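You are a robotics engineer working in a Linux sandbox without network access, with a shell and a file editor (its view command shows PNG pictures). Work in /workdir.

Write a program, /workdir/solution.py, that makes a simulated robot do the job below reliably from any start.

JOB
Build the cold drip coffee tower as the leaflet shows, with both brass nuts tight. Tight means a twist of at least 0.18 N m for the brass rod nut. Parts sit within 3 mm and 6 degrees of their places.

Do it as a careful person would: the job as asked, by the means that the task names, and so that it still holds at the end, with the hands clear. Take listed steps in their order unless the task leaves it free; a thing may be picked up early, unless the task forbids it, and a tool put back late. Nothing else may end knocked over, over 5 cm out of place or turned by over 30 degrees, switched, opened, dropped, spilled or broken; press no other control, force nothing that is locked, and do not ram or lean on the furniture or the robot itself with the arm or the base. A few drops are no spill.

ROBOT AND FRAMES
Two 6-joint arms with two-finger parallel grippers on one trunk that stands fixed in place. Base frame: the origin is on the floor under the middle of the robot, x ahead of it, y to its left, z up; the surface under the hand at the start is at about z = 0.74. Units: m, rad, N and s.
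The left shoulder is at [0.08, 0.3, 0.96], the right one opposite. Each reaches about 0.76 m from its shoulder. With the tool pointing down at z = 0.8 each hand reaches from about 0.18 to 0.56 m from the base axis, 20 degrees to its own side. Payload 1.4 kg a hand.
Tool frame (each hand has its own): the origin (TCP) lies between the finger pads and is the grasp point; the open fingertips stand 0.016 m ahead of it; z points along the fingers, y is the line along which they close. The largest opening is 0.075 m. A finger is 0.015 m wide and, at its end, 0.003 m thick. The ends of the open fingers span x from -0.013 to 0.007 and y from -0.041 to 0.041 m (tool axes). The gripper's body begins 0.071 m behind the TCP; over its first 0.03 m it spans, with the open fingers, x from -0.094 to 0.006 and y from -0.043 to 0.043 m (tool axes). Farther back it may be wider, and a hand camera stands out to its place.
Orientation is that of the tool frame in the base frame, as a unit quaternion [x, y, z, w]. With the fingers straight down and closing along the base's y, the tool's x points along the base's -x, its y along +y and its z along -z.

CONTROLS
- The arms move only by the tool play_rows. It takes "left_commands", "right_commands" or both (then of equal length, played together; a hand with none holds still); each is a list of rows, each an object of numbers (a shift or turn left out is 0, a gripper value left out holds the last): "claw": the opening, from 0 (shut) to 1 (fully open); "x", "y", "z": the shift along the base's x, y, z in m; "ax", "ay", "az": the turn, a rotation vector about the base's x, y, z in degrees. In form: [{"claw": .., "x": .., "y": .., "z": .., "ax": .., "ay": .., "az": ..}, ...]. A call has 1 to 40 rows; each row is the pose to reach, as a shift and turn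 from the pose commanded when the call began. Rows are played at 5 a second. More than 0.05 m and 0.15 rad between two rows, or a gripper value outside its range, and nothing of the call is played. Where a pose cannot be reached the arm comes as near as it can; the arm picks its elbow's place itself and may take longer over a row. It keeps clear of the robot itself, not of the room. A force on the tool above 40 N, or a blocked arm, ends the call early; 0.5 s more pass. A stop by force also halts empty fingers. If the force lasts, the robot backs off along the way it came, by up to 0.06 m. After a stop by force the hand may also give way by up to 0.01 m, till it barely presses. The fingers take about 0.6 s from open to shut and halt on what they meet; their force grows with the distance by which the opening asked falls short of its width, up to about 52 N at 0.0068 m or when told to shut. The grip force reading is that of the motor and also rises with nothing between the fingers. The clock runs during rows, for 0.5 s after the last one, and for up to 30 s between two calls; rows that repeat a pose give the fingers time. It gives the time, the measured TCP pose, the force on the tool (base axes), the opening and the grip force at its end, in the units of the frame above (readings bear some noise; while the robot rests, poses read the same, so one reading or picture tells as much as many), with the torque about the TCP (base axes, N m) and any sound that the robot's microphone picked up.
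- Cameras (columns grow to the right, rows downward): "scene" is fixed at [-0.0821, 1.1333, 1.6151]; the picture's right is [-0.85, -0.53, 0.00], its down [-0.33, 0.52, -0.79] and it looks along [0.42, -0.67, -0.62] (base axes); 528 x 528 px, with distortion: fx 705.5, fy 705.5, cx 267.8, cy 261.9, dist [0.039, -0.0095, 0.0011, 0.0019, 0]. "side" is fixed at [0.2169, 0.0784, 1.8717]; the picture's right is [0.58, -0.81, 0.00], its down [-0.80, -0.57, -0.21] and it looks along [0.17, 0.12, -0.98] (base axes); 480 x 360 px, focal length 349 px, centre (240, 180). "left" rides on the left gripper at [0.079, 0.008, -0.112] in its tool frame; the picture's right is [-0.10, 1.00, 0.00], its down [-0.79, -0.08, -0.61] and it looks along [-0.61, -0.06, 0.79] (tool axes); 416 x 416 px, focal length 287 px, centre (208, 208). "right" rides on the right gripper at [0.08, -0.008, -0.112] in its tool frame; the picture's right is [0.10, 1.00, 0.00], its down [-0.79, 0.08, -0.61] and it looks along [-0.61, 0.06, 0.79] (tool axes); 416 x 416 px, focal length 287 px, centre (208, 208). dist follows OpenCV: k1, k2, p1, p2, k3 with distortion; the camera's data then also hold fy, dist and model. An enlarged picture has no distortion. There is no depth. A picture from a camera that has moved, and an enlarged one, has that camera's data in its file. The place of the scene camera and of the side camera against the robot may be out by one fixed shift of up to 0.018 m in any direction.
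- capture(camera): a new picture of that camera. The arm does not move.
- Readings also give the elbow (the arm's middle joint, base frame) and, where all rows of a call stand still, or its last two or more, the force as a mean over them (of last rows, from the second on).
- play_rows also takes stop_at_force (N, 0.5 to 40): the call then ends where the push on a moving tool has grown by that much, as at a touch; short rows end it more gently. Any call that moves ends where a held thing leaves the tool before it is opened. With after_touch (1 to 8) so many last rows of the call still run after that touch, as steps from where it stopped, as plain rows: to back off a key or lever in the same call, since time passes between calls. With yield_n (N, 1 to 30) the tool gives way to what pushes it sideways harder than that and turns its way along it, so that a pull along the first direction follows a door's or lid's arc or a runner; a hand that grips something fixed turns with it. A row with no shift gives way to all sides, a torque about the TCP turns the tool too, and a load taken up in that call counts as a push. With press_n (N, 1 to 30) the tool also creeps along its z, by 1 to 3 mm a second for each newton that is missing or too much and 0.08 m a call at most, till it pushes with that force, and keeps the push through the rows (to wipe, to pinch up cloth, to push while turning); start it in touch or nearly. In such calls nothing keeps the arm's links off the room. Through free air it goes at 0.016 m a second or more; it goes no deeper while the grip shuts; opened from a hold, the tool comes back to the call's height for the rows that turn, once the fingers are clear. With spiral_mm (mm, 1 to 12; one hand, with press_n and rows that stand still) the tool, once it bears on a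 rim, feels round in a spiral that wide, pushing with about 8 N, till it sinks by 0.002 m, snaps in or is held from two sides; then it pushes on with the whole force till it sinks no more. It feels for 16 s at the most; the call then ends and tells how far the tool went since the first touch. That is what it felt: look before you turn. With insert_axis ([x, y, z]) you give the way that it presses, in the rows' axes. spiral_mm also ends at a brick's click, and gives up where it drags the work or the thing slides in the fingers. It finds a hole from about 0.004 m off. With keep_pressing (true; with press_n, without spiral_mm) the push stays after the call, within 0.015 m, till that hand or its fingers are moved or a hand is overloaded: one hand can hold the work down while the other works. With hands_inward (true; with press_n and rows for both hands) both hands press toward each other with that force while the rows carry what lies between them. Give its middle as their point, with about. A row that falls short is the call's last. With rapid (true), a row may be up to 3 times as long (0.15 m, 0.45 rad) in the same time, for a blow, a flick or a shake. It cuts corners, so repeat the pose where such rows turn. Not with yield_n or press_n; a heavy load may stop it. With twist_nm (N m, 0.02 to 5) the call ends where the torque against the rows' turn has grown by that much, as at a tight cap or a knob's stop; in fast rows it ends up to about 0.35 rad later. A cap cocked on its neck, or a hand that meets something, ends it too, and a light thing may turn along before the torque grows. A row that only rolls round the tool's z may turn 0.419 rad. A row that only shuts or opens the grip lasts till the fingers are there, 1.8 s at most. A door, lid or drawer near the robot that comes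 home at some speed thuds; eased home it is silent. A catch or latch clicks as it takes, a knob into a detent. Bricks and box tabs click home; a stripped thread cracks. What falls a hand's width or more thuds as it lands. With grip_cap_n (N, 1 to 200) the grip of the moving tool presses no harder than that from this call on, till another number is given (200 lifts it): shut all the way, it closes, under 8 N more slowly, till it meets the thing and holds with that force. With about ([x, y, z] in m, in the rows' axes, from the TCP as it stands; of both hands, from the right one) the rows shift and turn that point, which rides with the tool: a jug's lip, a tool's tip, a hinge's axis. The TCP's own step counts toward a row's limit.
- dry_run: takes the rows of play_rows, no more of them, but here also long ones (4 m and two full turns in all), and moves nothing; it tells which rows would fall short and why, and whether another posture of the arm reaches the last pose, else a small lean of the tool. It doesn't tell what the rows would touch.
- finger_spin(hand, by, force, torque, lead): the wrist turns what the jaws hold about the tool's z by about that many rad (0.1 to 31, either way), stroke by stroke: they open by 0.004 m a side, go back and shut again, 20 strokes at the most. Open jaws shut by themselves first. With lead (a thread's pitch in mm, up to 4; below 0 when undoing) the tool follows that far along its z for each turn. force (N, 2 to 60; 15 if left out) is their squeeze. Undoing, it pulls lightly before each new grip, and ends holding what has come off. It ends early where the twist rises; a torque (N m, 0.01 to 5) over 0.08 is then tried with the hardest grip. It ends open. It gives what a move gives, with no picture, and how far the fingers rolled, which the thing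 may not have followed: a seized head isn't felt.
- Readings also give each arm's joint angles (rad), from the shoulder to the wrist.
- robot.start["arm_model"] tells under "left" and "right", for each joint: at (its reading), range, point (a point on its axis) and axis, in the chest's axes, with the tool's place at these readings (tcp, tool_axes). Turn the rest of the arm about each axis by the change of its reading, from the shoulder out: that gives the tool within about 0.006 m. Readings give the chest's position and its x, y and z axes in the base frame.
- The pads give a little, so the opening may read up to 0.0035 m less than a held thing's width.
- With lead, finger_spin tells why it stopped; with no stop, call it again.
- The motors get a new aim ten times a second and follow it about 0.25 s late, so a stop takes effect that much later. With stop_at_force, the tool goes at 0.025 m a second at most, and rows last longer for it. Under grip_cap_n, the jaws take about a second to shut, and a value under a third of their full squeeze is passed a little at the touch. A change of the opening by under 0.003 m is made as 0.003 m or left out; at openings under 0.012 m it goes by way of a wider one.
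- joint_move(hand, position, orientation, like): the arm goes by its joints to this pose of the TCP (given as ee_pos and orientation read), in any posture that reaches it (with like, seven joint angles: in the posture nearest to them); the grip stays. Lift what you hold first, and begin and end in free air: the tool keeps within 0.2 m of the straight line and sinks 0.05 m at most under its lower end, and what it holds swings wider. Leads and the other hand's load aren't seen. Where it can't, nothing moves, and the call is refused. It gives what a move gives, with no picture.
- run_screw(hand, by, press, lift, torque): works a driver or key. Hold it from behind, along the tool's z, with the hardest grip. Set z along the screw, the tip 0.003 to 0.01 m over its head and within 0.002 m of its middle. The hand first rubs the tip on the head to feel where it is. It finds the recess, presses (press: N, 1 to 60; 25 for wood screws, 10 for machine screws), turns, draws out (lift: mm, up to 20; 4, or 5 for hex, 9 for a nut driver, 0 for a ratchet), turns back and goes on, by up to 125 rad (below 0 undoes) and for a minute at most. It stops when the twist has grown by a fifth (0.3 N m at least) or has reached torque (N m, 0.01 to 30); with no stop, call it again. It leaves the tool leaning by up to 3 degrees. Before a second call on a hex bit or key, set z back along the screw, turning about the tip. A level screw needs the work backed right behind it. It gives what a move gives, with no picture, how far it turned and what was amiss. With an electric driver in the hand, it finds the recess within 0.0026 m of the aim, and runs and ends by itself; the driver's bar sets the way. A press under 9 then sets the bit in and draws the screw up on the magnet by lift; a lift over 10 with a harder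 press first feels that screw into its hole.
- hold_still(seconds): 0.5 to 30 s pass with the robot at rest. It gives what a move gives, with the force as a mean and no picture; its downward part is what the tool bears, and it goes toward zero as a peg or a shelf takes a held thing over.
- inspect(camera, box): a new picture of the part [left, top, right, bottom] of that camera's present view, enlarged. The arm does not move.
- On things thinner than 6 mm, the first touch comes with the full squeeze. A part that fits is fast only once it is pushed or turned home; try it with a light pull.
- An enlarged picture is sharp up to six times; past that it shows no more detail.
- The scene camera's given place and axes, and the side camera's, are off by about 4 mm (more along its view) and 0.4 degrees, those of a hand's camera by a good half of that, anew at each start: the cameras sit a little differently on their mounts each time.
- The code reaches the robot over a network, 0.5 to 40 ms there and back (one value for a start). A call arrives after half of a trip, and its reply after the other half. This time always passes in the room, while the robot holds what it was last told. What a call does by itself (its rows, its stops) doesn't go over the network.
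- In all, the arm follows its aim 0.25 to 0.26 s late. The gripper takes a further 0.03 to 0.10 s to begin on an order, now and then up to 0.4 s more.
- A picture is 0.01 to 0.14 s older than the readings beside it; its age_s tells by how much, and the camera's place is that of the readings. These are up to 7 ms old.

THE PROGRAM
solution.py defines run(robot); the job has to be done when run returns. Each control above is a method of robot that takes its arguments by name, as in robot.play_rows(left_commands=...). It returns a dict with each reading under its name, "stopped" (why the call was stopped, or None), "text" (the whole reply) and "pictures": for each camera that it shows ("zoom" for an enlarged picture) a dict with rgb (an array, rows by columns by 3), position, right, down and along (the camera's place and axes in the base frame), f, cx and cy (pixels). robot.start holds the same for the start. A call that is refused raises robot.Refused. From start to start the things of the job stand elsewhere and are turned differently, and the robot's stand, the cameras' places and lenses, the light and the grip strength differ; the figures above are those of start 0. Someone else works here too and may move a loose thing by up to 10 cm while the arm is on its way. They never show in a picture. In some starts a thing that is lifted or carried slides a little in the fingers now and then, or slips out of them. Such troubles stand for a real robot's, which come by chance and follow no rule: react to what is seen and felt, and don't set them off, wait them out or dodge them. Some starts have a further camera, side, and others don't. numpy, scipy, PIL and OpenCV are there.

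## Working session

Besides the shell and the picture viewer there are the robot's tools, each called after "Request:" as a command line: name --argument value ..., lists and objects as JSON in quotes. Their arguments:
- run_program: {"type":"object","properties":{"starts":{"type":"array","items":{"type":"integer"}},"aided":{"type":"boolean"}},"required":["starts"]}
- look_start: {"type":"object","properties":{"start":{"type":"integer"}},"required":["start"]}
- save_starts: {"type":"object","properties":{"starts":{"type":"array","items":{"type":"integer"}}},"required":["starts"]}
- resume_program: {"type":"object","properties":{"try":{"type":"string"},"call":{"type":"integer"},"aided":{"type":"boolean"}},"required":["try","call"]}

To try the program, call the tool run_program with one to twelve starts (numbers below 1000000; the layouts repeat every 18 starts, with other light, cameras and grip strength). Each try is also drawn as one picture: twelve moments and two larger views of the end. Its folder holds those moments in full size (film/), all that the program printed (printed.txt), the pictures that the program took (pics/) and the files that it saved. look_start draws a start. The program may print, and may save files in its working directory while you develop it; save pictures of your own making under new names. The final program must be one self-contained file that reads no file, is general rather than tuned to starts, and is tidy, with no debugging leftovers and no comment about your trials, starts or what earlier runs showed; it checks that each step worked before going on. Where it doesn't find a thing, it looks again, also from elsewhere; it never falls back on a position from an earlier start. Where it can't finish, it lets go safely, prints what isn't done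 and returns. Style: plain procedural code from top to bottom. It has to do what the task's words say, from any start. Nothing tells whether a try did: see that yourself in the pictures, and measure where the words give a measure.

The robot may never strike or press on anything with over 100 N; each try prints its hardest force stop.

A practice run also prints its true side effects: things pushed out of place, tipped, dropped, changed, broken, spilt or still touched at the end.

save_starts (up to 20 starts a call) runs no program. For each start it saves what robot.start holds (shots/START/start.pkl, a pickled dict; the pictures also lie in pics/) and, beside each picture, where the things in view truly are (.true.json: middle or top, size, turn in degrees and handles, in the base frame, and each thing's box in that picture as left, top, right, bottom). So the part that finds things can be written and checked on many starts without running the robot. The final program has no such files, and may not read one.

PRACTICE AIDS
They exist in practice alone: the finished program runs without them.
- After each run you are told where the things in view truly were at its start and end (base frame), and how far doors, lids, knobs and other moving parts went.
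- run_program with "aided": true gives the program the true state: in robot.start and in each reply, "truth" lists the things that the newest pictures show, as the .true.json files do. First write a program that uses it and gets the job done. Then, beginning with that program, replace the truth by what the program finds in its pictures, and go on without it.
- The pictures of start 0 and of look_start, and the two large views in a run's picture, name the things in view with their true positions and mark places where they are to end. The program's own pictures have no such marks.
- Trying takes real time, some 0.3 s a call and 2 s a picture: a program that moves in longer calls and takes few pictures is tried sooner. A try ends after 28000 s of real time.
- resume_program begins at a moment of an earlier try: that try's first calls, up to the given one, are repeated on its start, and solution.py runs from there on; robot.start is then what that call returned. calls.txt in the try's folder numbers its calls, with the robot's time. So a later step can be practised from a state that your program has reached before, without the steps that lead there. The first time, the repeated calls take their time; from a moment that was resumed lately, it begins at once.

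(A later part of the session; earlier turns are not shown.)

View /tmp/m.png

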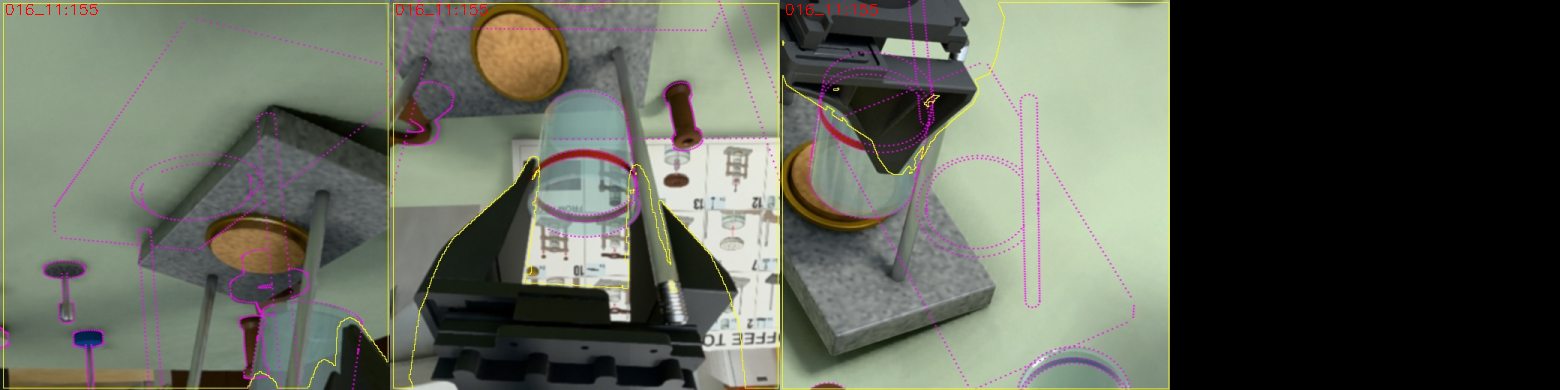

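```bash
cd /workdir && ls && wc -l src/*
```

```text
dev
pics
runs
shots
solution.py
src
start0
tools
   82 src/10_head.py
  164 src/20_shapes.py
  344 src/30_vision.py
  140 src/40_arm.py
  128 src/45_body.py
  176 src/50_motion.py
  289 src/60_survey.py
   93 src/65_watch.py
  111 src/70_grasp.py
  164 src/80_steps.py
   88 src/85_nuts.py
   48 src/90_run.py
 1827 total
```

```bash
cd /workdir && cat src/10_head* src/20_shapes* src/30_vision*
```

```text
"""Builds the cold drip coffee tower with two soft, loosely calibrated arms."""
import cv2
import numpy as np
from scipy.spatial.transform import Rotation

HANDS = ("left", "right")
SIDE = {"left": 1, "right": -1}
OTHER = {"left": "right", "right": "left"}
TABLE = 0.74
MM = 0.001
DEG = np.pi / 180
UP = np.array([0.0, 0.0, 1.0])
RANDOM = np.random.default_rng(1)


# ---------------------------------------------------------------- rigid poses

def turn(vector):
    return cv2.Rodrigues(np.asarray(vector, float))[0]


def turn_vector(R):
    return Rotation.from_matrix(R).as_rotvec()


def unit(v):
    return v / (np.linalg.norm(v, axis=-1, keepdims=True) + 1e-12)


def wrap(angle, period=2 * np.pi):
    return (angle + period / 2) % period - period / 2


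def pose(R, p):
    T = np.eye(4)
    T[:3, :3] = R
    T[:3, 3] = p
    return T


def upright(x, y, z=TABLE, yaw=0.0):
    return pose(turn(UP * yaw), [x, y, z])


def inverse(T):
    return pose(T[:3, :3].T, -T[:3, :3].T @ T[:3, 3])


def apply(T, points):
    return np.asarray(points) @ T[:3, :3].T + T[:3, 3]


def apply_each(poses, points):
    return points @ np.swapaxes(poses[..., :3, :3], -1, -2) + poses[..., None, :3, 3]


def shifted(T, shift):
    return pose(np.eye(3), shift) @ T


def tool_pose(p, heading, tilt):
    """A tool that closes on a level line and points down, tilted toward its heading."""
    return pose(turn(UP * heading) @ turn([0, np.pi - tilt, 0]), p)


def twisted(T, twist):
    """The pose shifted by twist[:3] and turned about its own origin by twist[3:]."""
    return pose(turn(twist[3:]) @ T[:3, :3], T[:3, 3] + twist[:3])


def twist_between(A, B):
    return np.r_[B[:3, 3] - A[:3, 3], turn_vector(B[:3, :3] @ A[:3, :3].T)]


def yaw_of(T):
    return np.arctan2(T[1, 0], T[0, 0])


def lean_of(T):
    return np.arccos(np.clip(T[2, 2], -1, 1))


# ---------------------------------------------------------------- shapes of the things
# A piece is a list of edge samples (point, the normals of its two faces), a list of solids (a box
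# cut to a hollow cylinder: low corner, high corner, x, inner and outer radius) and a material.
# Sizes are given in mm. A thing is a dict with its kind and the pose T of its foot.

WOOD, CORK, BRASS, BLUE, RED, GREEN, GREY, STEEL, GLASS, DARK, TABLETOP = range(11)
ROD_X = 70 * MM
ROD_TOP = 200 * MM
LEAFLET_SLANT = 150 / 260


def lathe(profile, material, x=0.0):
    """A turned piece from its closed, anticlockwise (radius, height) profile."""
    points = np.array(profile, float)
    steps = np.roll(points, -1, 0) - points
    normals = unit(np.c_[steps[:, 1], -steps[:, 0]])
    facets = 72 if points[:, 0].max() > 20 else 36
    angles = np.arange(facets) * 2 * np.pi / facets
    half = np.pi / facets

    def swept(rz, lag=0.0):
        return np.c_[rz[0] * np.cos(angles + lag), rz[0] * np.sin(angles + lag), np.full(facets, rz[1])]

    edges, solids = [], []
    for i, (point, step) in enumerate(zip(points, steps)):
        if point[0] > 0 and normals[i - 1] @ step < 0:
            ring = np.c_[swept(point), swept(normals[i - 1]), swept(normals[i])]
            edges.append(ring[::1 if point[0] > 8 else 3])
        radius = min(point[0], point[0] + step[0])
        if radius > 0:
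            count = int(abs(step[1]) / 2.5)
            for k in range(count):
                edges.append(np.c_[swept(point + step * (k + 0.5) / count),
                                   swept(normals[i], -half), swept(normals[i], half)])
            if step[1] > 0:
                solids.append([x - radius, -radius, point[1], x + radius, radius, point[1] + step[1],
                               x, points[:, 0].min(), radius])
    edges = np.vstack(edges)
    edges[:, 0] += x
    return edges, np.array(solids), material


def block(low, high, material, axes=(0, 1, 2), bore=(0.0, 0.0)):
    """A box with its edges along the given axes, and an upright bore (x, radius)."""
    corners = np.array([low, high], float)
    edges = []
    for a in axes:
        b, c = (a + 1) % 3, (a + 2) % 3
        for along in np.arange(low[a] + 3, high[a] - 2, 3.0):
            for i, j in ((0, 0), (0, 1), (1, 0), (1, 1)):
                row = np.zeros(9)
                row[[a, b, c, 3 + b, 6 + c]] = along, corners[i, b], corners[j, c], 2 * i - 1, 2 * j - 1
                edges.append(row)
    return np.array(edges), np.array([[*low, *high, *bore, 1000.0]]), material


def sheet(corners, spacing, material, solids=()):
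    """The rim of a thin, nearly flat piece, along the open line through its corners."""
    corners = np.array(corners, float)
    normal = unit(np.cross(corners, np.roll(corners, -1, 0)).sum(0))
    edges = []
    for a, b in zip(corners, corners[1:]):
        outward = 0.01 * unit(np.cross(b - a, normal))
        count = max(2, int(np.linalg.norm(b - a) / spacing))
        edges += [np.r_[a + (b - a) * (k + 0.5) / count, outward + normal, outward - normal] for k in range(count)]
    return np.array(edges), np.array(solids).reshape(-1, 9), material


def tube(inner, outer, low, high, material, bevel=0.0, x=0.0):
    top = [(outer, high - bevel), (outer - bevel, high)] if bevel else [(outer, high)]
    return lathe([(inner, low), (outer, low), *top, (inner, high)], material, x)


def spindle(h):
    return lathe([(4.6, 0), (13, 0), (13, 7), (9.3, 11), (10.2, h / 2), (9.3, h - 11), (13, h - 7), (13, h),
                  (4.6, h)], WOOD)


def vessel(radius, height, band, colour, neck):
    return shape(radius, height, tube(radius, radius + 0.3, band, band + 4.4, colour),
                 tube(radius - 2, radius, 15, height, GLASS), tube(0, neck, 0, 15, GLASS))


def fingertip(side):
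    corners = [(-24.7, 37.5, -9.6), (-15.7, 37.5, 2.9), (-3.2, 37.5, 15.7), (5.8, 37.5, 15.7), (5.8, 39.8, 15.7),
               (6.3, 43.8, -9.6)]
    return sheet(np.array(corners) * [1, side, 1], 0.7, DARK)


def shape(radius, height, *pieces):
    edges = np.vstack([p[0] for p in pieces])
    return {"radius": radius * MM, "height": height * MM, "pieces": [p[0][:, :3] * MM for p in pieces],
            "points": edges[:, :3] * MM, "face_a": edges[:, 3:6], "face_b": edges[:, 6:9],
            "material": np.concatenate([np.full(len(p[0]), p[2]) for p in pieces]),
            "solids": np.vstack([p[1] for p in pieces]) * MM,
            "solid_material": np.concatenate([np.full(len(p[1]), p[2]) for p in pieces])}


SHAPES = {
    "leaflet": shape(290, 260,
                     sheet([(0, -212, 2), (0, 212, 2), (150, 212, 260), (150, -212, 260), (0, -212, 2)], 8, GREY,
                           [[0, -208, 6, 1, 208, 256, 0, 0, 1000], [20, -205, 0, 175, 205, 6, 0, 0, 1000]]),
                     sheet([(10, 212, 2), (190, 212, 2), (190, -212, 2), (10, -212, 2)], 16, GREY)),
    "base": shape(107, 200, block((-95, -50, 0), (95, 50, 19), GREY),
                  lathe([(32.1 + 2.5 * np.cos(a), 22 + 2 * np.sin(a)) for a in (np.arange(8) + 0.5) * np.pi / 4], BRASS),
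                  tube(0, 3.9, 20, 200, STEEL, 0, 70), tube(0, 3.9, 20, 200, STEEL, 0, -70)),
    "mat": shape(29, 9, tube(0, 29, 0, 9, CORK, 1.5)),
    "beaker": vessel(28, 65, 49.5, RED, 28),
    "long": shape(13, 88, spindle(88)),
    "short": shape(13, 62, spindle(62)),
    "yoke": shape(85, 10, tube(21, 34, 0, 10, WOOD, 0.8),
                  tube(4.7, 15, 0, 10, WOOD, 0.8, 70), tube(4.7, 15, 0, 10, WOOD, 0.8, -70),
                  block((27, -15, 0), (70, 15, 9.7), WOOD, (0,), (70, 4.7)),
                  block((-70, -15, 0), (-27, 15, 9.7), WOOD, (0,), (-70, 4.7))),
    "cup": vessel(27, 56, 41, GREEN, 20),
    "sieve": shape(16, 43, tube(0, 16, 0, 3, GREY), tube(0, 2, 3, 29, STEEL), tube(0, 6, 29, 43, STEEL, 2.5)),
    "spreader": shape(28, 14, tube(0, 28, 5, 14, GREY), tube(0, 23, 0, 5, GREY)),
    "nut": shape(13, 16, lathe([(0, 0), (9, 0), (9, 4), (12.5, 4), (12.5, 13), (10.5, 16), (0, 16)], BRASS)),
    "flask": vessel(28, 86, 69.4, BLUE, 20),
    "valve": shape(16, 104, tube(0, 16, 0, 11, BLUE), tube(0, 3, 11, 82, STEEL), tube(0, 6, 82, 104, BLUE, 2.5)),
    "lid": shape(29, 15, tube(8.7, 29, 5.5, 15, WOOD, 1.8), tube(8.7, 24, 0, 5.5, WOOD)),
    "trunk": shape(460, 700, block((-90, -440, 70), (155, 440, 155), DARK), tube(0, 35, 155, 700, DARK, 0, -50)),
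    "fingertips": shape(50, 16, fingertip(1), fingertip(-1)),
}
TRUNK = {"kind": "trunk", "T": upright(0, 0)}
THINGS = []


def among_solids(thing, points):
    """Points in the axes of a thing's solids; the leaflet's slant with its board."""
    local = apply(inverse(thing["T"]), points)
    if thing["kind"] == "leaflet":
        local[..., 0] -= LEAFLET_SLANT * local[..., 2]
    return local


def gap(thing, centres, radii):
    """The distance of each ball from the thing; it is exact only up to 4 cm."""
    form, local = SHAPES[thing["kind"]], among_solids(thing, centres)
    solids = form["solids"]
    result = np.maximum(solids[:, :3].min(0) - local, local - solids[:, 3:6].max(0)).max(-1)
    near = result - radii < 0.04
    if near.any():
        p = local[near][:, None]
        box = np.maximum(solids[:, :3] - p, p - solids[:, 3:6])
        r = np.hypot(p[..., 0] - solids[:, 6], p[..., 1])
        flat = np.maximum(box[..., :2].max(-1), np.maximum(r - solids[:, 8], solids[:, 7] - r))
        both = np.maximum(flat, box[..., 2])
        result[near] = np.where(both < 0, both, np.hypot(flat.clip(0), box[..., 2].clip(0))).min(1)
    return result - radii


def is_vessel(thing):
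    return GLASS in SHAPES[thing["kind"]]["solid_material"]


def middle_of(thing):
    return apply(thing["T"], UP * SHAPES[thing["kind"]]["height"] / 2)


def without(things, *left_out):
    return [thing for thing in things if not any(thing is other for other in left_out)]


# ---------------------------------------------------------------- pictures

TABLE_TINT = {}


def ramp(x, zero, one):
    return np.clip((x - zero) / (one - zero), 0, 1)


def project(view, points):
    local = (points - view["T"][:3, 3]) @ view["T"][:3, :3]
    return local[..., :2] / np.maximum(local[..., 2:], 0.01) * view["f"] + view["centre"]


def on_level(view, pixels, z):
    """Where the rays through these pixels reach the height z."""
    local = (np.asarray(pixels, float) - view["centre"]) / view["f"]
    rays = np.concatenate([local, np.ones_like(local[..., :1])], -1) @ view["T"][:3, :3].T
    return view["T"][:3, 3] + rays * (z - view["T"][2, 3]) / np.minimum(rays[..., 2:], -1e-3)


def sample(image, pixels, border=0.0):
    """Image values at a two-dimensional array of pixel places."""
    return cv2.remap(image, np.asarray(pixels.clip(-9, 9999), np.float32), None, cv2.INTER_LINEAR, borderValue=border)


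def tint_of(rgb):
    logs = np.log(cv2.GaussianBlur(rgb, (0, 0), 0.9) + 6)
    return logs[..., 0] - logs[..., 1], logs[..., 2] - logs[..., 1]


def table_tint(rgb):
    """The commonest tint among the bright, greenish pixels; it carries a camera's colour cast."""
    a, b = tint_of(rgb.astype(np.float32))
    green = (a + b < -0.12) & (np.abs(a - b) < 0.25) & (rgb[..., 1] > 100) & (rgb[..., 1] < 245)
    tints = np.c_[a[green], b[green]]
    tint = np.median(tints, 0)
    for width in (0.06, 0.03, 0.02):
        tint = np.average(tints, 0, np.exp(-((tints - tint) ** 2).sum(1) / width ** 2) + 1e-9)
    return tint


def material_maps(rgb, tint):
    """How much each pixel looks like each material, judged against the table's tint."""
    a, b = tint_of(rgb)
    a, b = a - np.float32(tint[0]), b - np.float32(tint[1])
    light = rgb.max(2)
    warm = ramp(b - a, -0.1, -0.2)
    grey = ramp(a + b, 0.07, 0.15) * ramp(a, 0.3, 0.2) * ramp(a, -0.02, 0.03) * ramp(light, 30, 50)
    table = ramp(np.hypot(a, b), 0.08, 0.05)
    table_light = float(np.median(np.r_[light[table > 0.5], np.full(500, 190)]))
    tan = ramp(light / table_light, 0.72, 0.88) * ramp(b, -0.14, -0.21)
    return {WOOD: ramp(a, 0.15, 0.27) * ramp(b - a, -0.01, -0.07) * ramp(b + 1.6 * a, -0.4, -0.2) * (1 - tan),
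            CORK: ramp(a, 0.12, 0.24) * warm * ramp(b, -0.08, -0.18) * ramp(light, 50, 80)
            * ramp(b + 1.3 * a, -0.4, -0.22),
            BRASS: ramp(a, 0.03, 0.12) * ramp(b + 1.3 * a * ramp(light, 240, 210), -0.05, -0.25),
            BLUE: ramp(b - a, 0.2, 0.42) * ramp(b, 0.12, 0.25) * ramp(light, 45, 75),
            RED: ramp(a, 0.1, 0.3) * ramp(b + 0.6 * a, -0.05, 0.08),
            GREEN: ramp(a, -0.05, -0.16) * ramp(b + 0.3 * a, 0.07, 0.0) * ramp(light, 40, 60),
            GREY: grey,
            STEEL: ramp(a, 0.35, 0.2) * ramp(np.abs(b - a), 0.4, 0.25) * ramp(light, 30, 50),
            GLASS: ramp(b - a, 0.03, 0.07) * ramp(a, 0.05, 0.02) * ramp(light, 70, 100),
            DARK: ramp(light, 220, 70),
            TABLETOP: table}


def lens_of(picture):
    axes = Rotation.from_matrix(np.c_[picture["right"], picture["down"], picture["along"]]).as_matrix()
    return {"T": pose(axes, picture["position"]), "f": picture["f"], "size": np.array(picture["rgb"].shape[1::-1]),
            "centre": np.array([picture["cx"], picture["cy"]]) - 0.5}


def make_view(picture, camera):
    """A picture made ready for fitting; "clear" marks the pixels that may be used."""
    rgb = picture["rgb"].astype(np.float32)
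    clear = np.zeros(rgb.shape[:2], np.uint8)
    clear[3:-3, 3:-3] = 1
    return dict(lens_of(picture), camera=camera, clear=clear, rgb=cv2.GaussianBlur(rgb, (0, 0), 0.7),
                maps=material_maps(rgb, TABLE_TINT[camera]))


def cover(view, centres, radii):
    """Takes the convex hull of some balls out of a view's clear part."""
    R, eye = view["T"][:3, :3], view["T"][:3, 3]
    around = np.array([(np.cos(a), np.sin(a), 0) for a in np.arange(8) * np.pi / 4]) @ R.T
    points = (centres[:, None] + np.reshape(radii, (-1, 1, 1)) * around)[(centres - eye) @ R[:, 2] > 0.03]
    if len(points):
        cv2.fillConvexPoly(view["clear"], cv2.convexHull(project(view, points.reshape(-1, 3)).astype(np.int32)), 0)


def join_tiles(tiles, whole, times):
    """One large picture from the enlarged tiles of a camera's view."""
    size = (whole["rgb"].shape[1] * times, whole["rgb"].shape[0] * times)
    joined = dict(whole, f=whole["f"] * times, cx=whole["cx"] * times, cy=whole["cy"] * times)
    total, weight = np.zeros((size[1], size[0], 3), np.float32), np.zeros((size[1], size[0], 1), np.float32)
    coarse = cv2.resize(whole["rgb"], size).astype(np.float32)
    for tile in tiles:
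        k = joined["f"] / tile["f"]
        move = np.array([[k, 0, joined["cx"] - 0.5 - k * (tile["cx"] - 0.5)],
                         [0, k, joined["cy"] - 0.5 - k * (tile["cy"] - 0.5)]])
        rgb = cv2.warpAffine(tile["rgb"], move, size, borderMode=cv2.BORDER_REPLICATE)
        inside = cv2.dilate(cv2.warpAffine(np.ones(tile["rgb"].shape[:2], np.uint8), move, size), np.ones((3, 3))) > 0
        total[inside] += rgb[inside] * np.median((coarse[inside][::50] + 1) / (rgb[inside][::50] + 1.0))
        weight[inside] += 1
    joined["rgb"] = np.where(weight > 0, total / np.maximum(weight, 1), coarse)
    return joined


# ---------------------------------------------------------------- outlines and their fit

def crossed(thing, eye, points, material):
    """Which sight lines from the eye through the points meet the thing: in front of
    the point, or anywhere in a piece of the same material, where no edge would show."""
    form = SHAPES[thing["kind"]]
    origin = among_solids(thing, eye)
    rays = among_solids(thing, points) - origin + 1e-9
    middle = UP * form["height"] / 2 - origin
    miss = middle @ middle - (rays @ middle) ** 2 / (rays ** 2).sum(1)
    near = np.flatnonzero(miss < form["radius"] ** 2 + form["height"] ** 2 / 4)
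    result = np.zeros(len(points), bool)
    if len(near) and len(form["solids"]):
        solids, ray = form["solids"], rays[near, None, :]
        one, two = (solids[:, :3] - origin) / ray, (solids[:, 3:6] - origin) / ray
        enter, leave = np.minimum(one, two).max(2), np.maximum(one, two).min(2)
        leave = np.where(form["solid_material"] == material[near, None], leave,
                         np.minimum(leave, form["solid_material"] != GLASS))
        x, y, dx, dy = origin[0] - solids[:, 6], origin[1], ray[..., 0], ray[..., 1]
        closest = np.clip(-(x * dx + y * dy) / (dx ** 2 + dy ** 2), enter, leave)
        least, first, last = (np.hypot(x + t * dx, y + t * dy) for t in (closest, enter, leave))
        result[near] = ((enter < leave) & (least < solids[:, 8]) & (np.maximum(first, last) > solids[:, 7])).any(1)
    return result


def outline(view, thing, others=()):
    """The points of the thing's outline that the view can see, their outward normals and materials."""
    form, eye = SHAPES[thing["kind"]], view["T"][:3, 3]
    sight = apply(inverse(thing["T"]), eye) - form["points"]
    a, b = (sight * form["face_a"]).sum(1), (sight * form["face_b"]).sum(1)
    rim = a * b < 0
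    normals = unit(np.abs(b[rim, None]) * form["face_a"][rim] + np.abs(a[rim, None]) * form["face_b"][rim])
    points, normals, material = apply(thing["T"], form["points"][rim]), normals @ thing["T"][:3, :3].T, form["material"][rim]
    seen = np.ones(len(points), bool)
    for other in [thing] + without(others, thing):
        seen &= ~crossed(other, eye, points + normals * 0.7 * MM, material)
    return points[seen], normals[seen], material[seen]


def by_material(view, material, pixels):
    """Each row of pixel places looked up in the map of its own material."""
    values = np.zeros(pixels.shape[:2], np.float32)
    for m in np.unique(material):
        values[material == m] = sample(view["maps"][m], pixels[material == m])
    return values


def contrast(view, edge, shifts, depth):
    """For each shift of an outline, the share of its points that have their material
    just inside and something else just outside."""
    points, normals, material = thinned([part[edge[2] != STEEL] for part in edge], 60)
    if len(points) == 0:
        return np.zeros(len(shifts))
    R, eye = view["T"][:3, :3], view["T"][:3, 3]
    lens = R @ np.array([[view["f"], 0, 0], [0, view["f"], 0], [*view["centre"], 1]])
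    inward = np.where(np.isin(material, (RED, GREEN, BLUE, BRASS)), 1.5 * MM, depth)[:, None]
    sides = []
    for offset in (-inward, depth):
        u, v, w = (np.add.outer(a, b, dtype=np.float32)
                   for a, b in zip(((points + offset * normals - eye) @ lens).T, (shifts @ lens).T))
        sides.append(cv2.merge([u / w.clip(0.01), v / w.clip(0.01)]))
    clear = sample(view["clear"], sides[0])
    change = np.maximum(by_material(view, material, sides[0]) - by_material(view, material, sides[1]), 0)
    return (change * clear).sum(0) / np.maximum(clear.sum(0), 0.8 * len(points))


def find_edges(view, edge, reach):
    """Seeks each outline point's edge along its normal, up to reach pixels away."""
    points, normals, material = edge
    places = project(view, points)
    clear = sample(view["clear"], places[None])[0] > 0 if len(points) else np.zeros(0, bool)
    if not clear.any():
        return None
    points, normals, material, places = points[clear], normals[clear], material[clear], places[clear]
    outward = unit(project(view, points + normals * 1e-4) - places)
    steps = np.arange(-reach - 4, reach + 5)
    line = places[:, None] + steps[:, None] * outward[:, None]
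    beside = 1.5 * outward[:, None, ::-1] * [1, -1]
    colour = sum(sample(view["rgb"], line + k * beside) for k in (-1, 0, 1)) / 3
    slope = np.linalg.norm(colour[:, 4:-2] - colour[:, 2:-4], axis=2) / 2
    member = by_material(view, material, line)
    inside = np.maximum(member[:, 1:-7], (member[:, 2:-6] + member[:, 3:-5]) / 2)
    outside = np.minimum(member[:, 7:-1], member[:, 8:])
    change = np.maximum(inside - outside * np.where(material == GREY, 0.7, 1)[:, None],
                        0.35 * inside * ramp(slope[:, 1:-1], 6, 12) * (material[:, None] != GLASS))
    # Steel mirrors its surroundings: any edge will do, but not so far off as a rod's other side.
    close = np.abs(steps[4:-4]) < 1 + 2.2 * MM * view["f"] / np.linalg.norm(points - view["T"][:3, 3], axis=1)[:, None]
    change = np.where(material[:, None] == STEEL, 0.6 * inside * close, change)
    peak = (slope[:, 1:-1] >= slope[:, :-2]) & (slope[:, 1:-1] > slope[:, 2:]) & (slope[:, 1:-1] > 3) & (change > 0.25)
    score = peak * sample(view["clear"], line[:, 4:-4]) * change * np.sqrt(slope[:, 1:-1])
    best = (score / (1 + (steps[4:-4] / reach) ** 2)).argmax(1)
    rows = np.arange(len(best))
    before, top, after = (slope[rows, best + k] for k in range(3))
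    offset = best - reach + 0.5 * (after - before) / np.maximum(2 * top - before - after, 1e-3)
    found = score[rows, best] > 0
    return {"points": points[found], "outward": outward[found], "material": material[found], "asked": len(points),
            "offset": offset[found], "pixels": (places + offset[:, None] * outward)[found]}


def edge_equations(view, thing, match, scale):
    """Robust normal equations for the twists of the thing and of the camera."""
    points = apply(thing["T"], match["local"])
    R, eye = view["T"][:3, :3], view["T"][:3, 3]
    local = (points - eye) @ R
    outward = match["outward"]
    error = ((match["pixels"] - project(view, points)) * outward).sum(1)
    pull = np.c_[outward, -(outward * local[:, :2]).sum(1) / local[:, 2]] @ R.T * view["f"] / local[:, 2:]
    J = np.c_[pull, np.cross(points - thing["T"][:3, 3], pull), -pull, -np.cross(points - eye, pull)]
    noise = 1.5 ** 2 + (0.6 * MM * view["f"] / local[:, 2]) ** 2
    weight = 1 / (1 + (error / scale) ** 2) ** 2 / noise
    return (J.T * weight) @ J, (J.T * weight) @ error


def loosen(node, shift=0, angle=0, shared=None):
    """Lets a fit move a view or thing by about shift (mm) and angle (degrees), and by unknowns that it
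    shares with others: shared = (their name, their values so far, its twist for a unit change of each)."""
    spread = np.r_[np.broadcast_to(shift, 3) * MM, np.broadcast_to(angle, 3) * DEG]
    return {"node": node, "home": node["T"].copy(), "own": np.diag(spread)[:, spread > 0], "shared": shared}


def match_edges(views, things, reach, others):
    matches = []
    for view in views:
        hiding = [thing for thing in without(others, *things) + things if thing is TRUNK or in_sight(view, thing)]
        for thing in things:
            if in_sight(view, thing):
                pixels = max(2, int(round(reach * pixels_per_mm(view, thing))))
                match = find_edges(view, outline(view, thing, hiding), pixels)
                if match and len(match["points"]) > 3:
                    match["local"] = apply(inverse(thing["T"]), match["points"])
                    matches.append((view, thing, match, pixels))
    return matches


def fit(views, things, loose, reaches, others=()):
    """Moves the loose views and things till the outlines lie on the pictures' edges.
    reaches: how far (mm) each round seeks the edges. Returns the changes of the shared unknowns."""
    prior, shared, links = np.zeros(0), {}, {}
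    for item in loose:
        index, basis = len(prior) + np.arange(item["own"].shape[1]), item["own"]
        prior = np.r_[prior, np.zeros(len(index))]
        if item["shared"]:
            name, values, common = item["shared"]
            if name not in shared:
                shared[name] = len(prior) + np.arange(len(values))
                prior = np.r_[prior, -values]
            index, basis = np.r_[index, shared[name]], np.c_[basis, common]
        links[id(item["node"])] = index, basis
    fixed = np.zeros(0, int), np.zeros((6, 0))
    x = np.zeros(len(prior))
    for reach in reaches:
        matches = match_edges(views, things, reach, others)
        for share in (1.0, 0.6, 0.45):
            H, g = np.eye(len(prior)), prior.copy()
            moved = {id(item["node"]): twist_between(item["home"], item["node"]["T"]) for item in loose}
            for view, thing, match, pixels in matches:
                (i, A), (j, B) = links.get(id(thing), fixed), links.get(id(view), fixed)
                basis, index = np.block([[A, np.zeros_like(B)], [np.zeros_like(A), B]]), np.r_[i, j]
                normal, gradient = edge_equations(view, thing, match, share * pixels)
                so_far = np.r_[moved.get(id(thing), np.zeros(6)), moved.get(id(view), np.zeros(6))]
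                H[np.ix_(index, index)] += basis.T @ normal @ basis
                g[index] += basis.T @ (gradient + normal @ so_far)
            x = np.linalg.solve(H, g)
            for item in loose:
                index, basis = links[id(item["node"])]
                item["node"]["T"] = twisted(item["home"], basis @ x[index])
    return {name: x[index] for name, index in shared.items()}


def pixels_per_mm(view, thing):
    return view["f"] * MM / np.linalg.norm(middle_of(thing) - view["T"][:3, 3])


def in_sight(view, thing):
    corners = apply(thing["T"], SHAPES[thing["kind"]]["points"][::11])
    return sample(view["clear"], project(view, corners)[None]).any()


def support(views, thing, others=(), within=1.2):
    """The share of a thing's visible outline, glass aside, that lies within so many mm of an edge,
    and how much of it is visible, in whole outlines. Sharper views count for more."""
    good, asked, visible = 0.0, 1e-9, 0.0
    for view in views:
        if in_sight(view, thing):
            scale, edge = pixels_per_mm(view, thing), outline(view, thing, others)
            tolerance = max(1.2, within * scale)
            # A vessel's band vanishes when seen from above.
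            breadth = np.linalg.norm(unit(middle_of(thing) - view["T"][:3, 3])[:2]) if is_vessel(thing) else 1
            weight = min(scale * breadth, 1.5) ** 2
            match = find_edges(view, [part[edge[2] != GLASS] for part in edge], int(2 * tolerance))
            if match:
                good += weight * (np.abs(match["offset"]) < tolerance).sum()
                asked += weight * match["asked"]
                visible += match["asked"] / (outline(view, thing)[2] != GLASS).sum()
    return good / asked, visible


def grid(reach, step, u=(1.0, 0, 0), v=(0, 1.0, 0)):
    """Shifts that cover a disc in the plane of u and v."""
    ticks = np.arange(-int(reach / step), int(reach / step) + 1) * step
    a, b = (t.ravel() for t in np.meshgrid(ticks, ticks))
    keep = np.hypot(a, b) <= reach * 1.05
    return a[keep, None] * np.array(u) + b[keep, None] * np.array(v)


def thinned(edge, count):
    keep = np.argsort(np.arange(len(edge[0])) * 0.618034 % 1)[:count]
    return tuple(part[keep] for part in edge)


def aim_view(view, things, reach, rolls=(0,)):
    """Turns a camera by up to reach degrees, to where the things' outlines suit its picture best."""
    edges = [outline(view, thing, things) for thing in things]
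    points, normals, material = (np.concatenate(parts) for parts in zip(*edges))
    eye, R = view["T"][:3, 3], view["T"][:3, :3]
    margin = reach * DEG * view["f"]
    places = project(view, points)
    keep = (material != STEEL) & (places > -margin).all(1) & (places < view["size"] + margin).all(1)
    if keep.sum() < 20:
        return
    points, normals, material = thinned((points[keep], normals[keep], material[keep]), 400)
    step = min(0.4, reach / 8) * DEG
    turns = np.vstack([grid(reach * DEG, step, R[:, 0], R[:, 1]) + R[:, 2] * roll * DEG for roll in rolls])
    scores = []
    for batch in np.array_split(turns, len(turns) // 1000 + 1):
        axes = (Rotation.from_rotvec(batch).as_matrix() @ R).astype(np.float32)
        sides = []
        for depth in (-2 * MM, 2.5 * MM):
            local = ((points + depth * normals - eye).astype(np.float32) @ axes).transpose(1, 0, 2)
            sides.append(local[..., :2] / np.maximum(local[..., 2:], 0.01) * view["f"] + view["centre"])
        change = np.maximum(by_material(view, material, sides[0]) - by_material(view, material, sides[1]), 0)
        scores.append(((change - 0.15) * sample(view["clear"], sides[0])).sum(0))
    scores = np.concatenate(scores) - 5 * (np.linalg.norm(turns, axis=1) / (reach * DEG)) ** 2
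    view["T"] = twisted(view["T"], np.r_[0, 0, 0, turns[scores.argmax()]])
```

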